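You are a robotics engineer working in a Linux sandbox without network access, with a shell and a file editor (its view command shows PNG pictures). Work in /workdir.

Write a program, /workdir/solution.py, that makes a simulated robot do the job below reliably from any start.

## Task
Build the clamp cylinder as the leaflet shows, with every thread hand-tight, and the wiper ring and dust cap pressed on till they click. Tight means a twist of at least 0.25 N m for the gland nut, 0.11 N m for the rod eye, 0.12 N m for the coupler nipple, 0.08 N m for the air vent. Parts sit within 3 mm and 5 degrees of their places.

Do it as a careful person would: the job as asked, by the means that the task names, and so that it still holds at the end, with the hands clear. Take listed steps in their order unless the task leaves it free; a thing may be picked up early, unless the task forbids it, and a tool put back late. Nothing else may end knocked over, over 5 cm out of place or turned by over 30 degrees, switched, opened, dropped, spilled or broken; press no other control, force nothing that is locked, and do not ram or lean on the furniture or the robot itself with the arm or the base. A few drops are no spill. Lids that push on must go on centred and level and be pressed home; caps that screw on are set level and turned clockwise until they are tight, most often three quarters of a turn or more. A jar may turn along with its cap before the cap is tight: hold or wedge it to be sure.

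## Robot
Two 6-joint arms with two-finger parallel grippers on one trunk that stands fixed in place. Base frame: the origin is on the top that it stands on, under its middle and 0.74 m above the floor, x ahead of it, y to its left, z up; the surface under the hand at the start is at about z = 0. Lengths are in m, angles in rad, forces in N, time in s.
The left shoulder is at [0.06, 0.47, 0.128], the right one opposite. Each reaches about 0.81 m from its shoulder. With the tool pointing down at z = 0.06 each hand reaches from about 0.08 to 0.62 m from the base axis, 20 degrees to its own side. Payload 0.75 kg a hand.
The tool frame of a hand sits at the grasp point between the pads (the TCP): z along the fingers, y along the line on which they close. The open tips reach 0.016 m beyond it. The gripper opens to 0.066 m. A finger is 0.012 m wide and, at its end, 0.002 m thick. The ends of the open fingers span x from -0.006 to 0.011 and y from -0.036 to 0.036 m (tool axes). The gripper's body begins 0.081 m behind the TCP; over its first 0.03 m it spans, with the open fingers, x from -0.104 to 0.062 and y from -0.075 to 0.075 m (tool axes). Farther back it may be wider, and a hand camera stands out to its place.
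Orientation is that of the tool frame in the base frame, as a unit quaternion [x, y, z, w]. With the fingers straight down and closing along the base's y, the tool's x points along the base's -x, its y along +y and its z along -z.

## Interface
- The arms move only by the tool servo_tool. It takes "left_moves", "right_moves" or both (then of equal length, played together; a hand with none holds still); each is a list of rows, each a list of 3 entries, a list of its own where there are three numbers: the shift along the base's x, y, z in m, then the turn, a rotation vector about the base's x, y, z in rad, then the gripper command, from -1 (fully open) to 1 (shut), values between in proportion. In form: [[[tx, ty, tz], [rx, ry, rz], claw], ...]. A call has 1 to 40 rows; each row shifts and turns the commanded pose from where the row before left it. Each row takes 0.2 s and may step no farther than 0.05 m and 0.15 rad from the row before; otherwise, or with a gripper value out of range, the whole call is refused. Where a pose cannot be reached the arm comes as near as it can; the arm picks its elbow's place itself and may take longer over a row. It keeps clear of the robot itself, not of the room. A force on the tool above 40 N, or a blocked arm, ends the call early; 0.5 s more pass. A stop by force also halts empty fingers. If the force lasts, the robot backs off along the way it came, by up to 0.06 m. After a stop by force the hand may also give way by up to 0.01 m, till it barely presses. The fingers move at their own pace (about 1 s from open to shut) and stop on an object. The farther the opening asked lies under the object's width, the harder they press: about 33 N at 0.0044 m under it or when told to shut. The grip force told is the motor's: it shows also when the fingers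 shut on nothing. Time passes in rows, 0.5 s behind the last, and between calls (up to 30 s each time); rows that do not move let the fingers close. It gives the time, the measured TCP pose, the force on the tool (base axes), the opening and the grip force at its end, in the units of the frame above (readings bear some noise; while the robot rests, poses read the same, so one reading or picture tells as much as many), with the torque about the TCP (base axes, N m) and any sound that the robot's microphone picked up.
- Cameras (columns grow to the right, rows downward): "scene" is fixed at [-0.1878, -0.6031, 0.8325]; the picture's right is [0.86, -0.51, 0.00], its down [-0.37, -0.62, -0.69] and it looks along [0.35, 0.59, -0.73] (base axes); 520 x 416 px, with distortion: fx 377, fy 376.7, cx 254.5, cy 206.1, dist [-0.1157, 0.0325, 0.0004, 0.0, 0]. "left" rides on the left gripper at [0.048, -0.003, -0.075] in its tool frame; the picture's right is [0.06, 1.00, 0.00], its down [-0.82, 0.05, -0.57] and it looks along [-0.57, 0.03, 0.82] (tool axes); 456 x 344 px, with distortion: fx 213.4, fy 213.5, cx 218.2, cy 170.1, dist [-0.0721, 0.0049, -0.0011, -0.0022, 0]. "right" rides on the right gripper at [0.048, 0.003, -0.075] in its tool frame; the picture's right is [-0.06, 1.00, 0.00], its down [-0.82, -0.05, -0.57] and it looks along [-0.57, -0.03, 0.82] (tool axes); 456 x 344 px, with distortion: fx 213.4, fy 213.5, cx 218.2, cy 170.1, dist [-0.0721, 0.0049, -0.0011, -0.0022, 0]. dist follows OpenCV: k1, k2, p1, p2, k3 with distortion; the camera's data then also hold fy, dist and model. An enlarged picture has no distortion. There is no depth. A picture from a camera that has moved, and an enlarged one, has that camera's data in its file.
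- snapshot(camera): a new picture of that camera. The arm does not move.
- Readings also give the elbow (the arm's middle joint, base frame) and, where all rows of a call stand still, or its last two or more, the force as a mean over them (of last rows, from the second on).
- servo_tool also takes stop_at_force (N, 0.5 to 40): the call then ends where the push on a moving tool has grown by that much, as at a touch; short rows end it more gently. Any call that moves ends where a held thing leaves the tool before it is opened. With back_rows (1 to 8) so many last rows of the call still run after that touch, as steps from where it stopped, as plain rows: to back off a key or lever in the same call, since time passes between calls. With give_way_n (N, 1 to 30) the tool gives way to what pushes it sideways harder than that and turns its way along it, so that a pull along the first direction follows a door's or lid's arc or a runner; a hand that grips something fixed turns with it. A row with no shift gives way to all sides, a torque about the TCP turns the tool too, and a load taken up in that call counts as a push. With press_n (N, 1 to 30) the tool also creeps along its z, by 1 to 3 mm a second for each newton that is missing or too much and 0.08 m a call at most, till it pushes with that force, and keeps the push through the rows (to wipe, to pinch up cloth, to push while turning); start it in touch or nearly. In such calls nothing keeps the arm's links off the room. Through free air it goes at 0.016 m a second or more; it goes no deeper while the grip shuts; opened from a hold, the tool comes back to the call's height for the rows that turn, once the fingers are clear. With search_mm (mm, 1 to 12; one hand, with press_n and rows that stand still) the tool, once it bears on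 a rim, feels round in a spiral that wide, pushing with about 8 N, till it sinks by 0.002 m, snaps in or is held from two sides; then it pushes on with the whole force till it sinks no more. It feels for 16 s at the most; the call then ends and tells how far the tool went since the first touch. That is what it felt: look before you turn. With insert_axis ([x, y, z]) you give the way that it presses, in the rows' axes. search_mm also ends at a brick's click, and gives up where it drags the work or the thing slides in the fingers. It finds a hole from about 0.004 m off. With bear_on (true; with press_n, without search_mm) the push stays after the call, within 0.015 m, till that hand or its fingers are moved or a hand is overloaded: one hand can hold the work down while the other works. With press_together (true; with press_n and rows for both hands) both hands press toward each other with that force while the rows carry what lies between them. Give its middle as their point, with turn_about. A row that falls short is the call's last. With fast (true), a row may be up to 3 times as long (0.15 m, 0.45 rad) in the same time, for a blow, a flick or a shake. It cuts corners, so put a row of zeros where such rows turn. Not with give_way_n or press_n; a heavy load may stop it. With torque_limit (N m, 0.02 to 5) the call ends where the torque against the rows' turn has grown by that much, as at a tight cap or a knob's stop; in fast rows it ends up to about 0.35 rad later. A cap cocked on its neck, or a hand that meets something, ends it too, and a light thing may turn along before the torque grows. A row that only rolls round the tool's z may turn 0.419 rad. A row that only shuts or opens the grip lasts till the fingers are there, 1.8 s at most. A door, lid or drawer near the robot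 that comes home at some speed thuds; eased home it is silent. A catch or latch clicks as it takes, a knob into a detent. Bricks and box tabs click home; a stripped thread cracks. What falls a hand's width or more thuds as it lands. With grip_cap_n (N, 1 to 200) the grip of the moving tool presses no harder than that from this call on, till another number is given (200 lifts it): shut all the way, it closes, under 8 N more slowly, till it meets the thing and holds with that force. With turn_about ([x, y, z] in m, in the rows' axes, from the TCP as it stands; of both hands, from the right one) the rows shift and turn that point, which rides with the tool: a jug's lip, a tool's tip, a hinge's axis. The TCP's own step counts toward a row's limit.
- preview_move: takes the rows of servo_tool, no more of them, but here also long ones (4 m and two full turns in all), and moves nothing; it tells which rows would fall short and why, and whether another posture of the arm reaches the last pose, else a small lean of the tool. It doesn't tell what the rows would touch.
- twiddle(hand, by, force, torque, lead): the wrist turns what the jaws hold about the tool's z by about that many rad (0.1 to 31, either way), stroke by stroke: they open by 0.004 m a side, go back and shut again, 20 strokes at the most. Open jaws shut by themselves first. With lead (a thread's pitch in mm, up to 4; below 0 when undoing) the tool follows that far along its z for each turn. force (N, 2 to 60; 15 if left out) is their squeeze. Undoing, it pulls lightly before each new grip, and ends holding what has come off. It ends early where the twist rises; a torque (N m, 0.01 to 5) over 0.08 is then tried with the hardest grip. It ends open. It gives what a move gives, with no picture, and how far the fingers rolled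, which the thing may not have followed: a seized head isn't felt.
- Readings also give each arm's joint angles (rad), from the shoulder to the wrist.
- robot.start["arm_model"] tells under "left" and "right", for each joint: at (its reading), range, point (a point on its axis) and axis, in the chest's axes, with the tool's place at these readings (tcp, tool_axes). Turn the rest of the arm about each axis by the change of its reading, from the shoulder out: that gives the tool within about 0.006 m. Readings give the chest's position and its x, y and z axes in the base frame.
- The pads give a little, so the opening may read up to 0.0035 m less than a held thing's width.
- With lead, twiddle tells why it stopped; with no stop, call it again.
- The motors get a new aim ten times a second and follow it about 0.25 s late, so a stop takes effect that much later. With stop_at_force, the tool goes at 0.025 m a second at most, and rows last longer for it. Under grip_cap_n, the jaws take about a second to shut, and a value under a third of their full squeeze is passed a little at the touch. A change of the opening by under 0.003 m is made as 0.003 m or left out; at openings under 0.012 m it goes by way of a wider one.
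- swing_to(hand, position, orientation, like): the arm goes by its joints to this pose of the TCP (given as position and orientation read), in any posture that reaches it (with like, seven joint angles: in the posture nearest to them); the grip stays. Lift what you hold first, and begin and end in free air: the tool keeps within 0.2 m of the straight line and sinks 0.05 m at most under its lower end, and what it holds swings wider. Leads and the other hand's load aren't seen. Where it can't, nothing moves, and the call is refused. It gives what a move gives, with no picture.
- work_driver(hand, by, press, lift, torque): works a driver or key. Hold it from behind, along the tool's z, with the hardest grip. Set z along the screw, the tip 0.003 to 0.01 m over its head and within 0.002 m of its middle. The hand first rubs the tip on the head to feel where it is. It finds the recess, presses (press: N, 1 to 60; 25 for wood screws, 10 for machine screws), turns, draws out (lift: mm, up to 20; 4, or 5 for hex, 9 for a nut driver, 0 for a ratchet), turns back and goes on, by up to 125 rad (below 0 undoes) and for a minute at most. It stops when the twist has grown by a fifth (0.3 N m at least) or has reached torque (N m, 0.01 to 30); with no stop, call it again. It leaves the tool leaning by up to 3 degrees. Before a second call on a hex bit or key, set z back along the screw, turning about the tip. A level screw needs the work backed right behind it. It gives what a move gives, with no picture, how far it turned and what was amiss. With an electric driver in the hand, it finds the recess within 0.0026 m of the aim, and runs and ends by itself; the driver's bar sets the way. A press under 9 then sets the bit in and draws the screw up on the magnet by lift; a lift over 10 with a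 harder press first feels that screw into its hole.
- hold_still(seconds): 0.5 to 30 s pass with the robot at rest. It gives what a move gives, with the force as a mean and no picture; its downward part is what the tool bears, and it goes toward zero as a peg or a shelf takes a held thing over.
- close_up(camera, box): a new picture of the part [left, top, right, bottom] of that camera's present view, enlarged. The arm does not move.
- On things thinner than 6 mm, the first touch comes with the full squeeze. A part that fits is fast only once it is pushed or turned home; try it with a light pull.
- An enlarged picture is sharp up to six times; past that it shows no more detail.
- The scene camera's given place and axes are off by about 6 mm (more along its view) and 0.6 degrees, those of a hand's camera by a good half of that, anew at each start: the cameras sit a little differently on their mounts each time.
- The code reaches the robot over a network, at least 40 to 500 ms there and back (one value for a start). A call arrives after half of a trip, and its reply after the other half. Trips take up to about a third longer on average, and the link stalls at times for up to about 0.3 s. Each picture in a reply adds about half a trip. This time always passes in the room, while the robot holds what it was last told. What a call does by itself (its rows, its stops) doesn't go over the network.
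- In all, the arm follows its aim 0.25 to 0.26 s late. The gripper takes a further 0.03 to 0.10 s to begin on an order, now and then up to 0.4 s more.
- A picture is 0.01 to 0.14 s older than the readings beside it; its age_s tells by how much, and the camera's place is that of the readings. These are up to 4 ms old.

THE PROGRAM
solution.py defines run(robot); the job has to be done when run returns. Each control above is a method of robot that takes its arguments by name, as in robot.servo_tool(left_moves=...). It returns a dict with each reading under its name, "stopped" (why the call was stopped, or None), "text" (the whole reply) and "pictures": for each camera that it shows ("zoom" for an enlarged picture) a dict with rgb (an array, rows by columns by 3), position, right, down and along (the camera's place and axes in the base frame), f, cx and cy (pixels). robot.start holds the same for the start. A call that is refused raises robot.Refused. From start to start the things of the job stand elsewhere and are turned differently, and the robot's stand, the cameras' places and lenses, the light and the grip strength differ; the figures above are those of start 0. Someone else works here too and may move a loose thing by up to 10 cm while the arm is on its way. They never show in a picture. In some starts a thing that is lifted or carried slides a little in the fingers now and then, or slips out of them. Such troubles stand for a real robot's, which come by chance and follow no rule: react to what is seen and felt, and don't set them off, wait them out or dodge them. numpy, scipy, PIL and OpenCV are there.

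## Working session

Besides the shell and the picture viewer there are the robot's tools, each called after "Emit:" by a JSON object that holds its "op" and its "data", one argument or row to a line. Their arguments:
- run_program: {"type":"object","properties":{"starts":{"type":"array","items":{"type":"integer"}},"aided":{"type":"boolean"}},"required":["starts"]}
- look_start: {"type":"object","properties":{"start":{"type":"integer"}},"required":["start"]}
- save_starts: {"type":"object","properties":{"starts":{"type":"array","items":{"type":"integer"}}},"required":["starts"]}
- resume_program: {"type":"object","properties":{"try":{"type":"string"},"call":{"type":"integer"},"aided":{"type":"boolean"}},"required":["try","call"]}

Start 0 reads:
time: 0.0
left_position: [0.3209, 0.2686, 0.2593]
left_orientation: [0.001, 1.0, 0.004, -0.008]
left_ft_force: [-0.1, 0.2, 0.3]
left_ft_torque: [0.03, 0.02, 0.01]
left_finger_gap: 0.066
left_grip_force: 0.1
left_joint angles: [0.654, -0.082, 0.0, 1.564, 0.003, 1.681, 0.653]
left_elbow: [0.087, 0.4491, 0.432]
right_position: [0.3428, -0.0749, 0.2301]
right_orientation: [-0.004, 1.0, -0.01, -0.008]
right_ft_force: [-0.1, 0.4, 0.4]
right_ft_torque: [0.0, -0.02, 0.0]
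right_finger_gap: 0.066
right_grip_force: 0.0
right_joint angles: [0.949, 0.513, 0.0, 0.824, 0.002, 1.831, 0.939]
right_elbow: [0.176, -0.308, 0.3598]
chest position: [0.0, -0.0, 0.128]
chest axes: [[1.0, 0.0, 0.0], [0.0, 1.0, 0.0], [0.0, 0.0, 1.0]]
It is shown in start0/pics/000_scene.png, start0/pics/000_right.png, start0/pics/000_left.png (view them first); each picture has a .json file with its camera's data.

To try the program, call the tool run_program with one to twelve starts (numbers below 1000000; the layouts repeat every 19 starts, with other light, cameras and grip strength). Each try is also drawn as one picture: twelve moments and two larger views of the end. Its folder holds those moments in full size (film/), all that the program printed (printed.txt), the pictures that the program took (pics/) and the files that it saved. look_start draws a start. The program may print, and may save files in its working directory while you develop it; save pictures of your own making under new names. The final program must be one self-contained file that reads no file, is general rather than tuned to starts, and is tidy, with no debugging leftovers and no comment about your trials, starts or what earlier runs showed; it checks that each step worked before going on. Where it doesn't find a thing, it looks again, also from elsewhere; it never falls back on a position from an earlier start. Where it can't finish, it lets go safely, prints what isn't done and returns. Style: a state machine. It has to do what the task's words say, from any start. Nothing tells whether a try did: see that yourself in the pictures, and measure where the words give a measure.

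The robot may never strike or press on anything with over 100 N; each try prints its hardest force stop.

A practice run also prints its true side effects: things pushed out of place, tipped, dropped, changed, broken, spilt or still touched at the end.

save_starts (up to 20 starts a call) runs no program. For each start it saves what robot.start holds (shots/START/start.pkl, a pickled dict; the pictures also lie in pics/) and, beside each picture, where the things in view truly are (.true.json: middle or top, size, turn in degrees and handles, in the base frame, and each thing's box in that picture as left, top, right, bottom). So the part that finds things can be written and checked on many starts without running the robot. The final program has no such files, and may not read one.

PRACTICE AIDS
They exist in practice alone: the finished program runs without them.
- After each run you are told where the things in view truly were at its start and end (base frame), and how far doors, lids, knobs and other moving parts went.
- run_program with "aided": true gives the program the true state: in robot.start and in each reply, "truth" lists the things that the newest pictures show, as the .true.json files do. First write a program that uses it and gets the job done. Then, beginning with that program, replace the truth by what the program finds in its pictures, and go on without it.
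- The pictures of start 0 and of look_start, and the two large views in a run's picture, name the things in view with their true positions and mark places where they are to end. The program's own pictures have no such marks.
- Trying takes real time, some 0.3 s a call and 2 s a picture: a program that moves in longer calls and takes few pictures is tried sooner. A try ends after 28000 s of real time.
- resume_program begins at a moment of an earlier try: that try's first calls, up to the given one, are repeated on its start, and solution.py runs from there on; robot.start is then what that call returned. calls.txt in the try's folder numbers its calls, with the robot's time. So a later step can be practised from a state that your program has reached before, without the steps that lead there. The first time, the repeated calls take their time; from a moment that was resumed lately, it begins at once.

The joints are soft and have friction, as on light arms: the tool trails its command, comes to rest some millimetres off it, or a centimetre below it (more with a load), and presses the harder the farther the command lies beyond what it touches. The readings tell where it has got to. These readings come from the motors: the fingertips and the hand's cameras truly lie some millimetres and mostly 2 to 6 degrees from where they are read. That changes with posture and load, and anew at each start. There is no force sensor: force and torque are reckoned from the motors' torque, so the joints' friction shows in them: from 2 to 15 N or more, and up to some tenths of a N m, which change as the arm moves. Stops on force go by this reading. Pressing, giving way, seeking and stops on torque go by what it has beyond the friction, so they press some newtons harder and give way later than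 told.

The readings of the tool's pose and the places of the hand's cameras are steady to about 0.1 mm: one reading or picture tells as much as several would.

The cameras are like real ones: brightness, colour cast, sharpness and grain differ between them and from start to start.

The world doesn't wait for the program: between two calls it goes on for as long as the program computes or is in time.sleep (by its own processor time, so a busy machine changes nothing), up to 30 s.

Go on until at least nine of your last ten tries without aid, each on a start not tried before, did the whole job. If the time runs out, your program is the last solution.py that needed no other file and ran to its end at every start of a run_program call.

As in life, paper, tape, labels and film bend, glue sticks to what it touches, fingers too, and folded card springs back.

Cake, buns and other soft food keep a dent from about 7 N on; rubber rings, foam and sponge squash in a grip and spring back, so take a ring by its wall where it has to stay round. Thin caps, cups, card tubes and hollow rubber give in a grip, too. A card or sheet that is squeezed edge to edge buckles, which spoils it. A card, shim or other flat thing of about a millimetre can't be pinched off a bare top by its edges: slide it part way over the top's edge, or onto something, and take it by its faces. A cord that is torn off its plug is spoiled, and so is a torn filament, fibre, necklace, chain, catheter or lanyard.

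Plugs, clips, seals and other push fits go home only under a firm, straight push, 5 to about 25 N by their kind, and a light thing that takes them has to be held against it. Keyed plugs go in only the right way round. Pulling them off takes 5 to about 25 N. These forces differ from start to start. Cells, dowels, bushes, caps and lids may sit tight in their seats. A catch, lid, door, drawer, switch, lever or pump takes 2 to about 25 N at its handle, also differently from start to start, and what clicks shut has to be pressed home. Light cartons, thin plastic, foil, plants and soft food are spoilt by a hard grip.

```bash
cd /workdir; ls -laR . | head -50; cat start0/pics/*.json; nproc; free -g; python3 -V; pip list 2>/dev/null
```

```text
.:
total 16
drwxr-xr-x  4 agent agent 4096 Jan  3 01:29 .
drwxr-xr-x 22 root  root  4096 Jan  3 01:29 ..
drwxr-xr-x  2 agent agent 4096 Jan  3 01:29 pics
drwxr-xr-x  3 agent agent 4096 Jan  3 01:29 start0

./pics:
total 8
drwxr-xr-x 2 agent agent 4096 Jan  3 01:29 .
drwxr-xr-x 4 agent agent 4096 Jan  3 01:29 ..

./start0:
total 12
drwxr-xr-x 3 agent agent 4096 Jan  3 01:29 .
drwxr-xr-x 4 agent agent 4096 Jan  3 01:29 ..
drwxr-xr-x 2 agent agent 4096 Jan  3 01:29 pics

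./start0/pics:
total 800
drwxr-xr-x 2 agent agent   4096 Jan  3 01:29 .
drwxr-xr-x 3 agent agent   4096 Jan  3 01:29 ..
-rw-r--r-- 1 agent agent    275 Jan  1  1970 000_left.json
-rw-r--r-- 1 agent agent 249972 Jan  1  1970 000_left.png
-rw-r--r-- 1 agent agent    278 Jan  1  1970 000_right.json
-rw-r--r-- 1 agent agent 227650 Jan  1  1970 000_right.png
-rw-r--r-- 1 agent agent    274 Jan  1  1970 000_scene.json
-rw-r--r-- 1 agent agent 312143 Jan  1  1970 000_scene.png
{"position": [0.2733, 0.2656, 0.3345], "right": [-0.0565, 0.9984, 0.0102], "down": [0.8265, 0.041, 0.5615], "along": [0.5602, 0.04, -0.8274], "f": 213.4, "cx": 218.2, "cy": 170.1, "fy": 213.5, "dist": [-0.0721, 0.0049, -0.0011, -0.0022, 0], "model": "radial", "age_s": 0.027}{"position": [0.2971, -0.071, 0.3057], "right": [0.0524, 0.9984, -0.0201], "down": [0.826, -0.032, 0.5627], "along": [0.5611, -0.0461, -0.8264], "f": 213.4, "cx": 218.2, "cy": 170.1, "fy": 213.5, "dist": [-0.0721, 0.0049, -0.0011, -0.0022, 0], "model": "radial", "age_s": 0.036}{"position": [-0.1878, -0.6031, 0.8325], "right": [0.8575, -0.5144, 0.0], "down": [-0.3748, -0.6247, -0.685], "along": [0.3524, 0.5874, -0.7285], "f": 377.0, "cx": 254.5, "cy": 206.1, "fy": 376.7, "dist": [-0.1157, 0.0325, 0.0004, 0.0, 0], "model": "radial", "age_s": 0.033}2
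               total        used        free      shared  buff/cache   available
Mem:               3           0           3           0           0           3
Swap:              0           0           0
Python 3.13.15
```

View /workdir/start0/pics/000_scene.png

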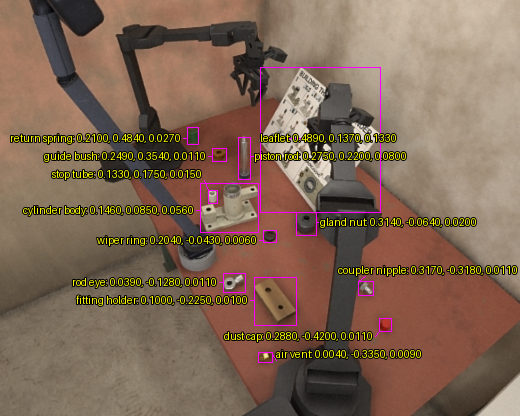

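View /workdir/start0/pics/000_right.png

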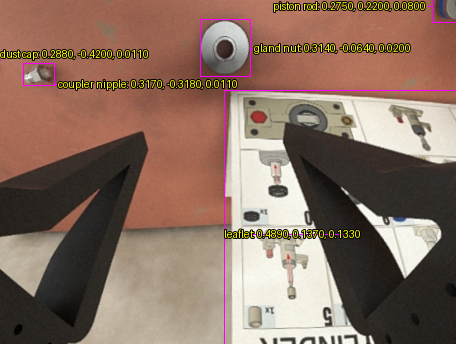

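View /workdir/start0/pics/000_left.png

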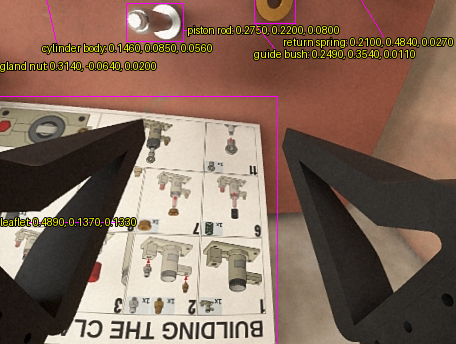

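Emit:
{"op": "save_starts", "data": {
  "starts": [0,1,2,3,4,5,6,7,8,9,10,11,12,13,14,15,16,17,18]
}}

```text
shots/0: start.pkl, pics/000_scene.true.json, pics/000_right.true.json, pics/000_left.true.json
shots/1: start.pkl, pics/000_scene.true.json, pics/000_right.true.json, pics/000_left.true.json
shots/2: start.pkl, pics/000_scene.true.json, pics/000_right.true.json, pics/000_left.true.json
shots/3: start.pkl, pics/000_scene.true.json, pics/000_right.true.json, pics/000_left.true.json
shots/4: start.pkl, pics/000_scene.true.json, pics/000_right.true.json, pics/000_left.true.json
shots/5: start.pkl, pics/000_scene.true.json, pics/000_right.true.json, pics/000_left.true.json
shots/6: start.pkl, pics/000_scene.true.json, pics/000_right.true.json, pics/000_left.true.json
shots/7: start.pkl, pics/000_scene.true.json, pics/000_right.true.json, pics/000_left.true.json
shots/8: start.pkl, pics/000_scene.true.json, pics/000_right.true.json, pics/000_left.true.json
shots/9: start.pkl, pics/000_scene.true.json, pics/000_right.true.json, pics/000_left.true.json
shots/10: start.pkl, pics/000_scene.true.json, pics/000_right.true.json, pics/000_left.true.json
shots/11: start.pkl, pics/000_scene.true.json, pics/000_right.true.json, pics/000_left.true.json
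shots/12: start.pkl, pics/000_scene.true.json, pics/000_right.true.json, pics/000_left.true.json
shots/13: start.pkl, pics/000_scene.true.json, pics/000_right.true.json, pics/000_left.true.json
shots/14: start.pkl, pics/000_scene.true.json, pics/000_right.true.json, pics/000_left.true.json
shots/15: start.pkl, pics/000_scene.true.json, pics/000_right.true.json, pics/000_left.true.json
shots/16: start.pkl, pics/000_scene.true.json, pics/000_right.true.json, pics/000_left.true.json
shots/17: start.pkl, pics/000_scene.true.json, pics/000_right.true.json, pics/000_left.true.json
shots/18: start.pkl, pics/000_scene.true.json, pics/000_right.true.json, pics/000_left.true.json
```

Emit:
{"op": "look_start", "data": {
  "start": 1
}}

```text
time: 0.0
left_position: [0.3353, 0.1106, 0.2313]
left_orientation: [0.003, 1.0, 0.009, -0.007]
left_ft_force: [-0.6, 0.8, 0.0]
left_ft_torque: [0.0, 0.01, 0.04]
left_finger_gap: 0.0659
left_grip_force: 0.1
left_joint angles: [0.918, 0.356, 0.0, 1.072, 0.0, 1.737, 0.911]
left_elbow: [0.158, 0.3429, 0.3881]
right_position: [0.3581, -0.2138, 0.232]
right_orientation: [-0.003, 1.0, -0.007, -0.009]
right_ft_force: [0.0, -0.2, 0.6]
right_ft_torque: [-0.03, -0.01, -0.05]
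right_finger_gap: 0.0659
right_grip_force: 0.1
right_joint angles: [0.71, 0.131, 0.0, 1.395, 0.002, 1.641, 0.703]
right_elbow: [0.1339, -0.4062, 0.4181]
chest position: [0.0001, -0.0001, 0.128]
chest axes: [[1.0, 0.0, 0.0], [0.0, 1.0, 0.0], [0.0, 0.0, 1.0]]
pictures: runs/002_start1/pics/000_scene.png, runs/002_start1/pics/000_right.png, runs/002_start1/pics/000_left.png
```

View /workdir/runs/002_start1/pics/000_scene.png

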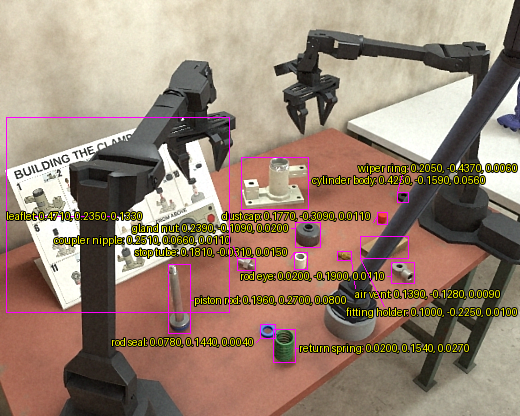

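```bash
cd /workdir; python3 -c "
import json,pickle
for s in range(19):
    T={}
    for c in ['scene','left','right']:
        for t in json.load(open(f'shots/{s}/pics/000_{c}.true.json'))['things']:
            T.setdefault(t['name'],t); T[t['name']].setdefault('cams',''); T[t['name']]['cams']+=c[0]
    d=pickle.load(open(f'shots/{s}/start.pkl','rb'))
    print('== start',s,'cam',d['pictures']['scene']['position'],d['pictures']['scene']['f'], 'L',d['left_position'],'R',d['right_position'], d['arm_model']['left']['point'][1], d['chest position'])
    for n in sorted(T):
        t=T[n]; print('   %-16s'%n,t['centre'],t['size'],t['yaw'],t['tilt'],t['cams'], {k:v for k,v in t.items() if k not in ('name','centre','size','yaw','tilt','cams','box','foot_top_z')})
"
```

```text
== start 0 cam [-0.1878 -0.6031  0.8325] 377.0 L [0.3209, 0.2686, 0.2593] R [0.3428, -0.0749, 0.2301] [0.06, 0.47, 0.0] [0.0, -0.0, 0.128]
   air vent         [0.004, -0.335, 0.009] [0.02, 0.017, 0.03] -106.0 90 slr {}
   coupler nipple   [0.317, -0.318, 0.011] [0.025, 0.022, 0.04] 7.0 90 slr {}
   cylinder body    [0.146, 0.085, 0.056] [0.167, 0.076, 0.112] 169.0 0 slr {}
   dust cap         [0.288, -0.42, 0.011] [0.023, 0.023, 0.022] 97.0 0 slr {}
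   fitting holder   [0.1, -0.225, 0.01] [0.11, 0.052, 0.02] -90.0 0 slr {}
   gland nut        [0.314, -0.064, 0.02] [0.058, 0.058, 0.039] 106.0 0 slr {}
   guide bush       [0.249, 0.354, 0.011] [0.046, 0.046, 0.022] -60.0 0 slr {}
   leaflet          [0.489, 0.137, 0.133] [0.42, 0.193, 0.265] -97.0 0 slr {}
   piston rod       [0.275, 0.22, 0.08] [0.039, 0.039, 0.159] 23.0 0 slr {}
   return spring    [0.21, 0.484, 0.027] [0.036, 0.036, 0.053] 54.0 0 slr {}
   rod eye          [0.039, -0.128, 0.011] [0.034, 0.024, 0.052] -89.0 97 slr {}
   stop tube        [0.133, 0.175, 0.015] [0.026, 0.026, 0.03] 11.0 0 slr {}
   wiper ring       [0.204, -0.043, 0.006] [0.035, 0.035, 0.012] 122.0 0 slr {}
== start 1 cam [-0.3869  0.5428  0.7253] 474.2 L [0.3353, 0.1106, 0.2313] R [0.3581, -0.2138, 0.232] [0.06, 0.47, 0.0] [0.0001, -0.0001, 0.128]
   air vent         [0.139, -0.128, 0.009] [0.02, 0.017, 0.03] 122.0 90 slr {}
   coupler nipple   [0.251, 0.066, 0.011] [0.025, 0.022, 0.04] 114.0 90 slr {}
   cylinder body    [0.425, -0.159, 0.056] [0.167, 0.076, 0.112] 62.0 0 slr {}
   dust cap         [0.177, -0.309, 0.011] [0.023, 0.023, 0.022] -146.0 0 slr {}
   fitting holder   [0.1, -0.225, 0.01] [0.11, 0.052, 0.02] -90.0 0 slr {}
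   gland nut        [0.239, -0.109, 0.02] [0.058, 0.058, 0.039] 86.0 0 slr {}
   guide bush       [0.278, 0.397, 0.011] [0.046, 0.046, 0.022] 74.0 0 slr {}
   leaflet          [0.471, 0.235, 0.133] [0.42, 0.193, 0.265] -89.0 0 slr {}
   piston rod       [0.196, 0.27, 0.08] [0.039, 0.039, 0.159] 32.0 0 slr {}
   return spring    [0.02, 0.154, 0.027] [0.036, 0.036, 0.053] 31.0 0 slr {}
   rod eye          [0.02, -0.19, 0.011] [0.034, 0.024, 0.052] 79.0 97 slr {}
   rod seal         [0.078, 0.144, 0.004] [0.03, 0.03, 0.008] -89.0 0 slr {}
   stop tube        [0.181, -0.031, 0.015] [0.026, 0.026, 0.03] -26.0 0 slr {}
   wiper ring       [0.205, -0.437, 0.006] [0.035, 0.035, 0.012] -74.0 0 slr {}
== start 2 cam [-0.1103 -0.6067  0.8087] 422.4 L [0.341, 0.0915, 0.2624] R [0.3052, -0.1764, 0.2318] [0.06, 0.47, 0.0] [0.0001, 0.0001, 0.1279]
   air vent         [0.211, -0.285, 0.009] [0.02, 0.017, 0.03] -71.0 90 slr {}
   coupler nipple   [0.318, -0.021, 0.011] [0.025, 0.022, 0.04] -120.0 90 slr {}
   cylinder body    [0.125, -0.046, 0.056] [0.167, 0.076, 0.112] -103.0 0 slr {}
   dust cap         [0.1, -0.336, 0.011] [0.023, 0.023, 0.022] -80.0 0 slr {}
   fitting holder   [0.1, -0.225, 0.01] [0.11, 0.052, 0.02] -90.0 0 slr {}
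   gland nut        [0.386, -0.252, 0.02] [0.058, 0.058, 0.039] 179.0 0 slr {}
   guide bush       [0.316, 0.149, 0.011] [0.046, 0.046, 0.022] 169.0 0 slr {}
   leaflet          [0.507, 0.202, 0.133] [0.42, 0.193, 0.265] -88.0 0 slr {}
   piston rod       [0.064, 0.305, 0.08] [0.039, 0.039, 0.159] -123.0 0 slr {}
   return spring    [0.208, 0.27, 0.027] [0.036, 0.036, 0.053] -102.0 0 slr {}
   rod eye          [0.021, -0.238, 0.011] [0.034, 0.024, 0.052] 21.0 97 slr {}
   rod seal         [0.219, 0.007, 0.004] [0.03, 0.03, 0.008] 9.0 0 slr {}
   stop tube        [0.289, 0.328, 0.015] [0.026, 0.026, 0.03] -139.0 0 slr {}
   wiper ring       [0.255, -0.088, 0.006] [0.035, 0.035, 0.012] -62.0 0 slr {}
== start 3 cam [-0.1352 -0.5233  0.8337] 385.8 L [0.3247, 0.2634, 0.2327] R [0.3458, -0.0577, 0.2304] [0.06, 0.47, 0.0] [0.0001, 0.0, 0.128]
   air vent         [0.252, 0.038, 0.009] [0.02, 0.017, 0.03] 62.0 90 slr {}
   coupler nipple   [0.11, -0.309, 0.011] [0.025, 0.022, 0.04] -35.0 90 slr {}
   cylinder body    [0.12, 0.099, 0.056] [0.167, 0.076, 0.112] 79.0 0 slr {}
   dust cap         [0.226, -0.218, 0.011] [0.023, 0.023, 0.022] 9.0 0 slr {}
   fitting holder   [0.1, -0.225, 0.01] [0.11, 0.052, 0.02] -90.0 0 slr {}
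   gland nut        [0.148, -0.065, 0.02] [0.058, 0.058, 0.039] -61.0 0 slr {}
   guide bush       [0.286, 0.46, 0.011] [0.046, 0.046, 0.022] 23.0 0 slr {}
   leaflet          [0.47, 0.273, 0.133] [0.42, 0.193, 0.265] -89.0 0 slr {}
   piston rod       [0.248, 0.113, 0.08] [0.039, 0.039, 0.159] -116.0 0 slr {}
   return spring    [0.199, 0.318, 0.027] [0.036, 0.036, 0.053] 142.0 0 slr {}
   rod eye          [-0.002, -0.296, 0.011] [0.034, 0.024, 0.052] 94.0 97 slr {}
   rod seal         [0.097, 0.33, 0.004] [0.03, 0.03, 0.008] 89.0 0 slr {}
   stop tube        [0.254, 0.195, 0.015] [0.026, 0.026, 0.03] 157.0 0 slr {}
   wiper ring       [0.263, -0.118, 0.006] [0.035, 0.035, 0.012] 118.0 0 slr {}
== start 4 cam [-0.4414  0.4308  0.8067] 394.2 L [0.3056, 0.2868, 0.3358] R [0.2857, -0.0119, 0.2303] [0.06, 0.47, 0.0] [0.0, -0.0, 0.128]
   air vent         [0.233, -0.074, 0.009] [0.02, 0.017, 0.03] -91.0 90 slr {}
   coupler nipple   [0.194, -0.444, 0.011] [0.025, 0.022, 0.04] -144.0 90 slr {}
   cylinder body    [0.048, 0.177, 0.056] [0.167, 0.076, 0.112] -81.0 0 slr {}
   dust cap         [0.324, -0.259, 0.011] [0.023, 0.023, 0.022] -84.0 0 slr {}
   fitting holder   [0.1, -0.225, 0.01] [0.11, 0.052, 0.02] -90.0 0 slr {}
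   gland nut        [0.273, -0.002, 0.02] [0.058, 0.058, 0.039] -167.0 0 slr {}
   guide bush       [0.148, 0.28, 0.011] [0.046, 0.046, 0.022] 10.0 0 slr {}
   leaflet          [0.484, 0.212, 0.133] [0.42, 0.193, 0.265] -86.0 0 slr {}
   piston rod       [0.307, 0.1, 0.08] [0.039, 0.039, 0.159] -133.0 0 slr {}
   return spring    [0.244, 0.312, 0.027] [0.036, 0.036, 0.053] 4.0 0 slr {}
   rod eye          [0.13, -0.345, 0.011] [0.034, 0.024, 0.052] -103.0 97 slr {}
   rod seal         [0.185, -0.028, 0.004] [0.03, 0.03, 0.008] 64.0 0 slr {}
   stop tube        [0.226, 0.18, 0.015] [0.026, 0.026, 0.03] -12.0 0 slr {}
   wiper ring       [0.388, -0.315, 0.006] [0.035, 0.035, 0.012] -151.0 0 slr {}
== start 5 cam [-0.4611 -0.4936  0.7414] 404.1 L [0.3327, 0.1196, 0.2306] R [0.3166, -0.1547, 0.2575] [0.06, 0.47, 0.0] [-0.0, 0.0, 0.128]
   air vent         [0.207, -0.365, 0.009] [0.02, 0.017, 0.03] -77.0 90 slr {}
   coupler nipple   [0.267, -0.365, 0.011] [0.025, 0.022, 0.04] 154.0 90 slr {}
   cylinder body    [0.011, 0.162, 0.056] [0.167, 0.076, 0.112] 91.0 0 slr {}
   dust cap         [0.206, -0.08, 0.011] [0.023, 0.023, 0.022] -141.0 0 slr {}
   fitting holder   [0.1, -0.225, 0.01] [0.11, 0.052, 0.02] -90.0 0 slr {}
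   gland nut        [0.304, -0.148, 0.02] [0.058, 0.058, 0.039] 95.0 0 slr {}
   guide bush       [0.259, 0.187, 0.011] [0.046, 0.046, 0.022] 72.0 0 slr {}
   leaflet          [0.479, 0.089, 0.133] [0.42, 0.193, 0.265] -97.0 0 slr {}
   piston rod       [0.141, -0.067, 0.08] [0.039, 0.039, 0.159] 33.0 0 slr {}
   return spring    [0.114, 0.132, 0.027] [0.036, 0.036, 0.053] -107.0 0 slr {}
   rod eye          [0.221, -0.225, 0.011] [0.034, 0.024, 0.052] 90.0 97 slr {}
   rod seal         [0.191, 0.067, 0.004] [0.03, 0.03, 0.008] 56.0 0 slr {}
   stop tube        [0.246, 0.298, 0.015] [0.026, 0.026, 0.03] 112.0 0 slr {}
   wiper ring       [0.015, -0.226, 0.006] [0.035, 0.035, 0.012] 162.0 0 slr {}
== start 6 cam [-0.3538 -0.5168  0.7688] 426.8 L [0.3939, 0.4695, 0.2018] R [0.2727, -0.3892, 0.3353] [0.06, 0.47, 0.0] [0.0, -0.0, 0.1279]
   air vent         [0.132, 0.013, 0.009] [0.02, 0.017, 0.03] -70.0 90 slr {}
   coupler nipple   [0.137, -0.262, 0.012] [0.025, 0.022, 0.04] -179.0 90 slr {}
   cylinder body    [0.274, -0.076, 0.056] [0.167, 0.076, 0.112] 122.0 0 slr {}
   dust cap         [0.073, -0.156, 0.011] [0.023, 0.023, 0.022] -160.0 0 slr {}
   fitting holder   [0.099, -0.258, 0.01] [0.11, 0.052, 0.02] -90.0 0 slr {}
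   gland nut        [0.193, -0.345, 0.02] [0.058, 0.058, 0.039] 13.0 0 slr {}
   guide bush       [0.23, 0.213, 0.011] [0.046, 0.046, 0.022] 89.0 0 slr {}
   leaflet          [0.478, 0.107, 0.133] [0.42, 0.193, 0.265] -88.0 0 slr {}
   piston rod       [0.043, 0.328, 0.08] [0.039, 0.039, 0.159] -54.0 0 slr {}
   return spring    [0.153, 0.185, 0.027] [0.036, 0.036, 0.053] -119.0 0 slr {}
   rod eye          [0.258, -0.244, 0.011] [0.034, 0.024, 0.052] 11.0 97 slr {}
   rod seal         [0.15, 0.071, 0.004] [0.03, 0.03, 0.008] -134.0 0 slr {}
   stop tube        [0.085, 0.16, 0.015] [0.026, 0.026, 0.03] 82.0 0 slr {}
   wiper ring       [0.005, -0.276, 0.006] [0.035, 0.035, 0.012] 90.0 0 slr {}
== start 7 cam [-0.3308 -0.3948  0.8318] 445.7 L [0.3315, 0.1208, 0.2303] R [0.2956, -0.1927, 0.2596] [0.06, 0.47, 0.0] [0.0, 0.0, 0.128]
   air vent         [0.214, -0.215, 0.009] [0.02, 0.017, 0.03] 73.0 90 slr {}
   coupler nipple   [0.252, -0.191, 0.011] [0.025, 0.022, 0.04] -166.0 90 slr {}
   cylinder body    [0.186, -0.061, 0.056] [0.167, 0.076, 0.112] -104.0 0 slr {}
   dust cap         [0.085, -0.054, 0.011] [0.023, 0.023, 0.022] -147.0 0 slr {}
   fitting holder   [0.1, -0.225, 0.01] [0.11, 0.052, 0.02] -90.0 0 slr {}
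   gland nut        [0.292, -0.079, 0.02] [0.058, 0.058, 0.039] -81.0 0 slr {}
   guide bush       [0.265, 0.161, 0.011] [0.046, 0.046, 0.022] 42.0 0 slr {}
   leaflet          [0.498, 0.169, 0.133] [0.42, 0.193, 0.265] -94.0 0 slr {}
   piston rod       [0.272, 0.357, 0.08] [0.039, 0.039, 0.159] 119.0 0 slr {}
   return spring    [0.1, 0.261, 0.027] [0.036, 0.036, 0.053] 24.0 0 slr {}
   rod eye          [0.004, -0.151, 0.011] [0.034, 0.024, 0.052] -95.0 97 slr {}
   rod seal         [0.133, 0.094, 0.004] [0.03, 0.03, 0.008] -10.0 0 slr {}
   stop tube        [0.16, 0.339, 0.015] [0.026, 0.026, 0.03] 101.0 0 slr {}
   wiper ring       [0.131, -0.334, 0.006] [0.035, 0.035, 0.012] -141.0 0 slr {}
== start 8 cam [-0.6961 -0.7276  1.0004] 505.5 L [0.3286, 0.4624, 0.286] R [0.3941, -0.469, 0.2014] [0.06, 0.47, 0.0] [0.0001, 0.0, 0.128]
   air vent         [0.239, -0.22, 0.009] [0.02, 0.017, 0.03] -103.0 90 slr {}
   coupler nipple   [0.292, -0.177, 0.011] [0.025, 0.022, 0.04] 103.0 90 slr {}
   cylinder body    [0.072, 0.209, 0.056] [0.167, 0.076, 0.112] -118.0 0 slr {}
   dust cap         [0.159, 0.05, 0.011] [0.023, 0.023, 0.022] -138.0 0 slr {}
   gland nut        [0.165, -0.05, 0.02] [0.058, 0.058, 0.039] -95.0 0 slr {}
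   guide bush       [0.201, 0.289, 0.011] [0.046, 0.046, 0.022] -7.0 0 slr {}
   leaflet          [0.463, 0.33, 0.133] [0.42, 0.193, 0.265] -91.0 0 slr {}
   piston rod       [0.185, 0.173, 0.08] [0.039, 0.039, 0.159] 6.0 0 slr {}
   return spring    [0.289, 0.327, 0.027] [0.036, 0.036, 0.053] 108.0 0 slr {}
   rod eye          [0.035, -0.144, 0.011] [0.034, 0.024, 0.052] 164.0 97 slr {}
   rod seal         [0.252, 0.126, 0.004] [0.03, 0.03, 0.008] 21.0 0 slr {}
   stop tube        [0.363, 0.08, 0.015] [0.026, 0.026, 0.03] 110.0 0 slr {}
   wiper ring       [0.362, -0.179, 0.006] [0.035, 0.035, 0.012] -91.0 0 slr {}
== start 9 cam [-0.2983 -0.4883  0.9201] 484.4 L [0.2795, 0.2177, 0.3095] R [0.3436, -0.0708, 0.2302] [0.06, 0.47, 0.0] [0.0001, -0.0, 0.1281]
   air vent         [0.163, -0.313, 0.009] [0.02, 0.017, 0.03] -154.0 90 slr {}
   coupler nipple   [0.042, -0.081, 0.011] [0.025, 0.022, 0.04] 0.0 90 slr {}
   cylinder body    [0.252, 0.004, 0.056] [0.167, 0.076, 0.112] 139.0 0 slr {}
   dust cap         [0.267, -0.279, 0.011] [0.023, 0.023, 0.022] 172.0 0 slr {}
   fitting holder   [0.1, -0.175, 0.01] [0.11, 0.052, 0.02] -90.0 0 slr {}
   gland nut        [0.317, -0.152, 0.02] [0.058, 0.058, 0.039] -37.0 0 slr {}
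   guide bush       [0.162, 0.14, 0.011] [0.046, 0.046, 0.022] 156.0 0 slr {}
   leaflet          [0.503, 0.3, 0.133] [0.42, 0.193, 0.265] -90.0 0 slr {}
   piston rod       [0.253, 0.194, 0.08] [0.039, 0.039, 0.159] -160.0 0 slr {}
   return spring    [0.221, 0.441, 0.027] [0.036, 0.036, 0.053] 87.0 0 slr {}
   rod eye          [0.336, -0.276, 0.011] [0.034, 0.024, 0.052] -19.0 97 slr {}
   rod seal         [0.363, 0.127, 0.004] [0.03, 0.03, 0.008] 114.0 0 slr {}
   stop tube        [0.31, 0.168, 0.015] [0.026, 0.026, 0.03] -113.0 0 slr {}
   wiper ring       [0.263, -0.367, 0.006] [0.035, 0.035, 0.012] 65.0 0 slr {}
== start 10 cam [-0.3088 -0.6588  0.6796] 461.4 L [0.3371, 0.1047, 0.2619] R [0.3187, -0.1504, 0.2317] [0.06, 0.47, 0.0] [-0.0, 0.0003, 0.1279]
   air vent         [0.273, -0.387, 0.009] [0.02, 0.017, 0.03] 112.0 90 slr {}
   coupler nipple   [0.096, -0.103, 0.011] [0.025, 0.022, 0.04] 107.0 90 slr {}
   cylinder body    [0.217, 0.006, 0.056] [0.167, 0.076, 0.112] -89.0 0 slr {}
   dust cap         [0.317, -0.176, 0.011] [0.023, 0.023, 0.022] -98.0 0 slr {}
   fitting holder   [0.1, -0.225, 0.01] [0.11, 0.052, 0.02] -90.0 0 slr {}
   gland nut        [0.13, -0.338, 0.02] [0.058, 0.058, 0.039] 80.0 0 slr {}
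   guide bush       [0.299, -0.049, 0.011] [0.046, 0.046, 0.022] 89.0 0 slr {}
   leaflet          [0.453, 0.107, 0.133] [0.42, 0.193, 0.265] -95.0 0 slr {}
   piston rod       [0.222, 0.146, 0.08] [0.039, 0.039, 0.159] 176.0 0 slr {}
   return spring    [0.172, 0.371, 0.027] [0.036, 0.036, 0.053] 107.0 0 slr {}
   rod eye          [0.233, -0.125, 0.011] [0.034, 0.024, 0.052] -57.0 97 slr {}
   rod seal         [0.121, -0.048, 0.004] [0.03, 0.03, 0.008] 141.0 0 slr {}
   stop tube        [0.087, 0.164, 0.015] [0.026, 0.026, 0.03] 129.0 0 slr {}
   wiper ring       [0.226, -0.198, 0.006] [0.035, 0.035, 0.012] 82.0 0 slr {}
== start 11 cam [-0.3177 -0.482   0.8326] 411.0 L [0.394, 0.4695, 0.2013] R [0.2819, -0.3099, 0.3184] [0.06, 0.47, 0.0] [0.0, 0.0, 0.128]
   air vent         [0.014, -0.344, 0.009] [0.02, 0.017, 0.03] 100.0 90 slr {}
   coupler nipple   [0.251, -0.124, 0.011] [0.025, 0.022, 0.04] -59.0 90 slr {}
   cylinder body    [0.085, -0.115, 0.056] [0.167, 0.076, 0.112] 11.0 0 slr {}
   dust cap         [0.083, -0.346, 0.011] [0.023, 0.023, 0.022] 6.0 0 slr {}
   fitting holder   [-0.005, -0.279, 0.01] [0.11, 0.052, 0.02] -108.0 0 slr {}
   gland nut        [0.142, -0.218, 0.02] [0.058, 0.058, 0.039] 11.0 0 slr {}
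   guide bush       [-0.007, 0.153, 0.011] [0.046, 0.046, 0.022] 108.0 0 slr {}
   leaflet          [0.449, 0.12, 0.133] [0.42, 0.193, 0.265] -86.0 0 slr {}
   piston rod       [0.201, 0.15, 0.08] [0.039, 0.039, 0.159] 157.0 0 slr {}
   return spring    [0.28, 0.207, 0.027] [0.036, 0.036, 0.053] -59.0 0 slr {}
   rod eye          [0.322, -0.173, 0.011] [0.034, 0.024, 0.052] 91.0 97 slr {}
   rod seal         [0.113, 0.236, 0.004] [0.03, 0.03, 0.008] 63.0 0 slr {}
   stop tube        [-0.034, 0.263, 0.015] [0.026, 0.026, 0.03] -55.0 0 slr {}
   wiper ring       [0.101, 0.06, 0.006] [0.035, 0.035, 0.012] -119.0 0 slr {}
== start 12 cam [-0.3393 -0.6298  0.6608] 439.3 L [0.3886, 0.258, 0.2313] R [0.2822, -0.0519, 0.2611] [0.06, 0.47, 0.0] [0.0001, 0.0001, 0.1281]
   air vent         [0.143, -0.192, 0.009] [0.02, 0.017, 0.03] 30.0 90 slr {}
   coupler nipple   [0.038, -0.087, 0.011] [0.025, 0.022, 0.04] 79.0 90 slr {}
   cylinder body    [0.128, -0.014, 0.056] [0.167, 0.076, 0.112] -97.0 0 slr {}
   dust cap         [-0.046, -0.316, 0.011] [0.023, 0.023, 0.022] -22.0 0 slr {}
   fitting holder   [0.05, -0.275, 0.01] [0.11, 0.052, 0.02] -90.0 0 slr {}
   gland nut        [0.232, 0.011, 0.02] [0.058, 0.058, 0.039] -53.0 0 slr {}
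   guide bush       [0.056, 0.257, 0.011] [0.046, 0.046, 0.022] 128.0 0 slr {}
   leaflet          [0.461, 0.135, 0.133] [0.42, 0.193, 0.265] -90.0 0 slr {}
   piston rod       [0.282, -0.133, 0.08] [0.039, 0.039, 0.159] 56.0 0 slr {}
   return spring    [0.145, 0.223, 0.027] [0.036, 0.036, 0.053] -163.0 0 slr {}
   rod eye          [-0.045, -0.238, 0.011] [0.034, 0.024, 0.052] 103.0 97 slr {}
   rod seal         [0.247, 0.088, 0.004] [0.03, 0.03, 0.008] -54.0 0 slr {}
   stop tube        [0.318, 0.03, 0.015] [0.026, 0.026, 0.03] -104.0 0 slr {}
   wiper ring       [0.282, -0.233, 0.006] [0.035, 0.035, 0.012] -9.0 0 slr {}
== start 13 cam [-0.7915 -0.8266  1.2577] 505.5 L [0.3041, 0.1813, 0.2711] R [0.3339, -0.1092, 0.2312] [0.06, 0.47, 0.0] [-0.0, -0.0, 0.1281]
   air vent         [0.254, -0.271, 0.009] [0.02, 0.017, 0.03] -154.0 90 slr {}
   coupler nipple   [0.077, 0.158, 0.011] [0.025, 0.022, 0.04] 133.0 90 slr {}
   cylinder body    [0.213, -0.006, 0.056] [0.167, 0.076, 0.112] 180.0 0 slr {}
   dust cap         [0.302, -0.263, 0.011] [0.023, 0.023, 0.022] -76.0 0 slr {}
   fitting holder   [0.05, -0.175, 0.01] [0.11, 0.052, 0.02] -90.0 0 slr {}
   gland nut        [0.162, -0.136, 0.02] [0.058, 0.058, 0.039] 151.0 0 slr {}
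   guide bush       [0.001, 0.095, 0.011] [0.046, 0.046, 0.022] -156.0 0 slr {}
   leaflet          [0.438, 0.256, 0.133] [0.42, 0.193, 0.265] -96.0 0 slr {}
   piston rod       [0.277, 0.096, 0.08] [0.039, 0.039, 0.159] 48.0 0 slr {}
   rod eye          [0.128, -0.233, 0.011] [0.034, 0.024, 0.052] 98.0 97 slr {}
   rod seal         [0.199, 0.193, 0.004] [0.03, 0.03, 0.008] -24.0 0 slr {}
   stop tube        [0.199, 0.459, 0.015] [0.026, 0.026, 0.03] 110.0 0 slr {}
   wiper ring       [0.19, -0.23, 0.006] [0.035, 0.035, 0.012] 4.0 0 slr {}
== start 14 cam [-0.4761 -0.7669  1.0616] 505.5 L [0.3362, 0.1047, 0.2311] R [0.2991, -0.1871, 0.2619] [0.06, 0.47, 0.0] [0.0001, -0.0, 0.1278]
   air vent         [0.088, -0.08, 0.009] [0.02, 0.017, 0.03] 7.0 90 slr {}
   coupler nipple   [0.008, -0.275, 0.011] [0.025, 0.022, 0.04] -107.0 90 slr {}
   cylinder body    [0.272, 0.081, 0.056] [0.167, 0.076, 0.112] 158.0 0 slr {}
   dust cap         [0.133, -0.067, 0.011] [0.023, 0.023, 0.022] 21.0 0 slr {}
   fitting holder   [0.1, -0.225, 0.01] [0.11, 0.052, 0.02] -90.0 0 slr {}
   gland nut        [0.246, -0.206, 0.02] [0.058, 0.058, 0.039] 146.0 0 slr {}
   guide bush       [0.119, 0.187, 0.011] [0.046, 0.046, 0.022] -7.0 0 slr {}
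   leaflet          [0.51, 0.231, 0.133] [0.42, 0.193, 0.265] -94.0 0 slr {}
   piston rod       [0.297, -0.066, 0.08] [0.039, 0.039, 0.159] 75.0 0 slr {}
   return spring    [0.316, 0.212, 0.027] [0.036, 0.036, 0.053] 153.0 0 slr {}
   rod eye          [0.219, -0.311, 0.011] [0.034, 0.024, 0.052] -75.0 97 slr {}
   rod seal         [0.164, 0.354, 0.004] [0.03, 0.03, 0.008] 88.0 0 slr {}
   stop tube        [0.178, 0.282, 0.015] [0.026, 0.026, 0.03] 148.0 0 slr {}
   wiper ring       [0.14, 0.001, 0.006] [0.035, 0.035, 0.012] -73.0 0 slr {}
== start 15 cam [-0.3822  0.5501  1.255 ] 505.5 L [0.288, 0.0125, 0.2301] R [0.3679, -0.353, 0.2536] [0.06, 0.47, 0.0] [0.0001, 0.0, 0.1279]
   air vent         [0.113, -0.05, 0.009] [0.02, 0.017, 0.03] 156.0 90 slr {}
   coupler nipple   [0.284, -0.276, 0.011] [0.025, 0.022, 0.04] -150.0 90 slr {}
   cylinder body    [0.255, -0.035, 0.056] [0.167, 0.076, 0.112] -158.0 0 slr {}
   fitting holder   [0.1, -0.225, 0.01] [0.11, 0.052, 0.02] -90.0 0 slr {}
   gland nut        [0.352, -0.265, 0.02] [0.058, 0.058, 0.039] -15.0 0 slr {}
   guide bush       [0.25, 0.284, 0.011] [0.046, 0.046, 0.022] 13.0 0 slr {}
   leaflet          [0.494, 0.232, 0.133] [0.42, 0.193, 0.265] -89.0 0 slr {}
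   piston rod       [0.115, 0.022, 0.08] [0.039, 0.039, 0.159] 133.0 0 slr {}
   return spring    [0.091, 0.275, 0.027] [0.036, 0.036, 0.053] 54.0 0 slr {}
   rod eye          [0.354, -0.414, 0.011] [0.034, 0.024, 0.052] 63.0 97 slr {}
   rod seal         [0.007, 0.193, 0.004] [0.03, 0.03, 0.008] -66.0 0 slr {}
   stop tube        [0.142, 0.358, 0.015] [0.026, 0.026, 0.03] 16.0 0 slr {}
   wiper ring       [0.17, -0.289, 0.006] [0.035, 0.035, 0.012] -153.0 0 slr {}
== start 16 cam [-0.2359 -0.424   0.9537] 368.7 L [0.3004, 0.4315, 0.3246] R [0.3946, -0.4696, 0.2021] [0.06, 0.47, 0.0] [-0.0, -0.0, 0.1279]
   air vent         [0.277, -0.068, 0.009] [0.02, 0.017, 0.03] -30.0 90 slr {}
   coupler nipple   [0.166, -0.37, 0.011] [0.025, 0.022, 0.04] -94.0 90 slr {}
   cylinder body    [0.204, 0.225, 0.056] [0.167, 0.076, 0.112] 91.0 0 slr {}
   dust cap         [0.382, -0.137, 0.011] [0.023, 0.023, 0.022] -15.0 0 slr {}
   gland nut        [0.174, 0.065, 0.02] [0.058, 0.058, 0.039] 116.0 0 slr {}
   guide bush       [0.339, 0.229, 0.011] [0.046, 0.046, 0.022] -172.0 0 slr {}
   leaflet          [0.501, 0.219, 0.133] [0.42, 0.193, 0.265] -94.0 0 slr {}
   piston rod       [0.068, 0.28, 0.08] [0.039, 0.039, 0.159] -121.0 0 slr {}
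   return spring    [0.263, 0.403, 0.027] [0.036, 0.036, 0.053] 37.0 0 slr {}
   rod eye          [0.34, 0.038, 0.011] [0.034, 0.024, 0.052] -67.0 97 slr {}
   rod seal         [0.086, 0.179, 0.004] [0.03, 0.03, 0.008] -53.0 0 slr {}
   stop tube        [0.058, 0.072, 0.015] [0.026, 0.026, 0.03] 32.0 0 slr {}
   wiper ring       [0.004, -0.19, 0.006] [0.035, 0.035, 0.012] -59.0 0 slr {}
== start 17 cam [-0.5677 -0.9538  1.4066] 505.5 L [0.3329, 0.1157, 0.2317] R [0.3265, -0.1331, 0.2307] [0.06, 0.47, 0.0] [0.0001, -0.0001, 0.1282]
   air vent         [0.223, -0.058, 0.009] [0.02, 0.017, 0.03] 91.0 90 slr {}
   coupler nipple   [0.193, 0.061, 0.011] [0.025, 0.022, 0.04] -53.0 90 slr {}
   cylinder body    [0.31, -0.066, 0.056] [0.167, 0.076, 0.112] 100.0 0 slr {}
   fitting holder   [0.1, -0.225, 0.01] [0.11, 0.052, 0.02] -90.0 0 slr {}
   gland nut        [0.182, -0.288, 0.02] [0.058, 0.058, 0.039] 175.0 0 slr {}
   guide bush       [0.237, 0.358, 0.011] [0.046, 0.046, 0.022] -159.0 0 slr {}
   leaflet          [0.487, 0.192, 0.133] [0.42, 0.193, 0.265] -91.0 0 slr {}
   piston rod       [0.124, 0.03, 0.08] [0.039, 0.039, 0.159] 48.0 0 slr {}
   return spring    [-0.002, 0.279, 0.027] [0.036, 0.036, 0.053] 39.0 0 slr {}
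   rod eye          [0.134, -0.099, 0.011] [0.034, 0.024, 0.052] 143.0 97 slr {}
   rod seal         [0.321, 0.335, 0.004] [0.03, 0.03, 0.008] -10.0 0 slr {}
   stop tube        [0.265, 0.103, 0.015] [0.026, 0.026, 0.03] 126.0 0 slr {}
   wiper ring       [0.432, -0.269, 0.006] [0.035, 0.035, 0.012] -3.0 0 slr {}
== start 18 cam [-0.2324  0.3641  0.8016] 442.3 L [0.3462, 0.0652, 0.2303] R [0.3939, -0.4684, 0.2249] [0.06, 0.47, 0.0] [-0.0001, -0.0001, 0.1278]
   air vent         [0.255, -0.388, 0.009] [0.02, 0.017, 0.03] 174.0 90 slr {}
   coupler nipple   [0.232, 0.107, 0.011] [0.025, 0.022, 0.04] -32.0 90 slr {}
   cylinder body    [0.237, -0.069, 0.056] [0.167, 0.076, 0.112] -25.0 0 slr {}
   dust cap         [0.338, -0.187, 0.011] [0.023, 0.023, 0.022] 115.0 0 slr {}
   fitting holder   [0.1, -0.225, 0.01] [0.11, 0.052, 0.02] -90.0 0 slr {}
   gland nut        [0.145, -0.355, 0.02] [0.058, 0.058, 0.039] 26.0 0 slr {}
   guide bush       [0.219, 0.198, 0.011] [0.046, 0.046, 0.022] -122.0 0 slr {}
   leaflet          [0.483, 0.087, 0.133] [0.42, 0.193, 0.265] -80.0 0 slr {}
   piston rod       [0.085, 0.034, 0.08] [0.039, 0.039, 0.159] 169.0 0 slr {}
   return spring    [0.303, 0.082, 0.027] [0.036, 0.036, 0.053] 64.0 0 slr {}
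   rod eye          [0.219, -0.215, 0.011] [0.034, 0.024, 0.052] 35.0 97 slr {}
   rod seal         [0.179, 0.105, 0.004] [0.03, 0.03, 0.008] -89.0 0 slr {}
   stop tube        [0.286, 0.18, 0.015] [0.026, 0.026, 0.03] -157.0 0 slr {}
   wiper ring       [0.09, -0.068, 0.006] [0.035, 0.035, 0.012] -103.0 0 slr {}
```

```bash
cd /workdir; cat > solution.py <<'E'
import numpy as np
def run(robot):
    print(robot.start.keys())
    r=robot.close_up(camera="scene",box=[0,110,240,310])
    print(r['text']); print(r['pictures']['zoom'].keys(), r['pictures']['zoom']['rgb'].shape)
    for b in ([0,170,130,330],[120,170,250,330],[240,170,370,330],[330,170,456,330],[120,80,250,210],[240,80,370,210]):
        r=robot.close_up(camera="left",box=b)
    r=robot.close_up(camera="scene",box=[230,140,320,215])
    r=robot.close_up(camera="scene",box=[230,215,320,290])
    r=robot.close_up(camera="scene",box=[330,190,440,290])
    r=robot.close_up(camera="scene",box=[150,255,300,370])
E
```

```text
(no output)
```

Emit:
{"op": "run_program", "data": {
  "starts": [1]
}}

```text
start 1: the program ran to its end; ended at 6 s after 11 calls; force stops 0; side effects: none; picture: runs/003_start1/film.png
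truly, at the start (base frame, m): cylinder body middle [0.425, -0.159, 0.056], turned 62.0 degrees; piston rod middle [0.196, 0.27, 0.08], turned 32.0 degrees; stop tube middle [0.181, -0.031, 0.015], turned -26.0 degrees; return spring middle [0.02, 0.154, 0.027], turned 31.0 degrees; guide bush middle [0.278, 0.397, 0.011], turned 74.0 degrees; rod seal middle [0.078, 0.144, 0.004], turned -89.0 degrees; coupler nipple middle [0.251, 0.066, 0.011], turned 114.0 degrees; air vent middle [0.139, -0.128, 0.009], turned 122.0 degrees; dust cap middle [0.177, -0.309, 0.011], turned -146.0 degrees; gland nut middle [0.239, -0.109, 0.02], turned 86.0 degrees; wiper ring middle [0.205, -0.437, 0.006], turned -74.0 degrees; rod eye middle [0.02, -0.19, 0.011], turned 79.0 degrees; leaflet middle [0.471, 0.235, 0.133], turned -89.0 degrees; fitting holder middle [0.1, -0.225, 0.01], turned -90.0 degrees
truly, at the end (base frame, m): cylinder body middle [0.425, -0.159, 0.056], turned 62.0 degrees; piston rod middle [0.196, 0.27, 0.08], turned 32.0 degrees; stop tube middle [0.181, -0.031, 0.015], turned -26.0 degrees; return spring middle [0.02, 0.154, 0.027], turned 31.0 degrees; guide bush middle [0.278, 0.397, 0.011], turned 74.0 degrees; rod seal middle [0.078, 0.144, 0.004], turned -89.0 degrees; coupler nipple middle [0.251, 0.066, 0.011], turned 114.0 degrees; air vent middle [0.139, -0.128, 0.009], turned 122.0 degrees; dust cap middle [0.177, -0.309, 0.011], turned -146.0 degrees; gland nut middle [0.239, -0.109, 0.02], turned 86.0 degrees; wiper ring middle [0.205, -0.437, 0.006], turned -74.0 degrees; rod eye middle [0.02, -0.19, 0.011], turned 79.0 degrees; leaflet middle [0.471, 0.235, 0.133], turned -89.0 degrees; fitting holder middle [0.1, -0.225, 0.01],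 turned -90.0 degrees
dict_keys(['stopped', 'text', 'time', 'left_position', 'left_orientation', 'left_ft_force', 'left_ft_torque', 'left_finger_gap', 'left_grip_force', 'left_joint angles', 'left_elbow', 'right_position', 'right_orientation', 'right_ft_force', 'right_ft_torque', 'right_finger_gap', 'right_grip_force', 'right_joint angles', 'right_elbow', 'chest position', 'chest axes', 'pictures', 'arm_model'])
2.01 times; it has an f, cx and cy of its own
dict_keys(['position', 'right', 'down', 'along', 'f', 'cx', 'cy', 'age_s', 'rgb']) (417, 520, 3)
```

```bash
cd /workdir; ls -R runs/003_start1; cat runs/003_start1/calls.txt; cat runs/003_start1/pics/001*.json
```

```text
runs/003_start1:
calls.txt
film
film.png
pics
printed.txt
solution.py

runs/003_start1/film:
00_0s.png
01_0s.png
02_0s.png
03_5s.png
04_5s.png
05_5s.png
06_5s.png
07_5s.png
08_5s.png
09_6s.png
10_6s.png
11_6s.png

runs/003_start1/pics:
000_left.json
000_left.png
000_right.json
000_right.png
000_scene.json
000_scene.png
001_zoom.json
001_zoom.png
002_zoom.json
002_zoom.png
003_zoom.json
003_zoom.png
004_zoom.json
004_zoom.png
005_zoom.json
005_zoom.png
006_zoom.json
006_zoom.png
007_zoom.json
007_zoom.png
008_zoom.json
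008_zoom.png
009_zoom.json
009_zoom.png
010_zoom.json
010_zoom.png
011_zoom.json
011_zoom.png
1 0.2 s close_up
2 0.7 s close_up
3 1.2 s close_up
4 1.7 s close_up
5 2.2 s close_up
6 2.7 s close_up
7 3.2 s close_up
8 3.7 s close_up
9 4.3 s close_up
10 4.8 s close_up
11 5.4 s close_up
{"position": [-0.3869, 0.5428, 0.7253], "right": [-0.607, -0.7947, 0.0], "down": [-0.4581, 0.3499, -0.8171], "along": [0.6494, -0.496, -0.5764], "f": 951.4, "cx": 539.7, "cy": 200.5, "age_s": 0.034}
```

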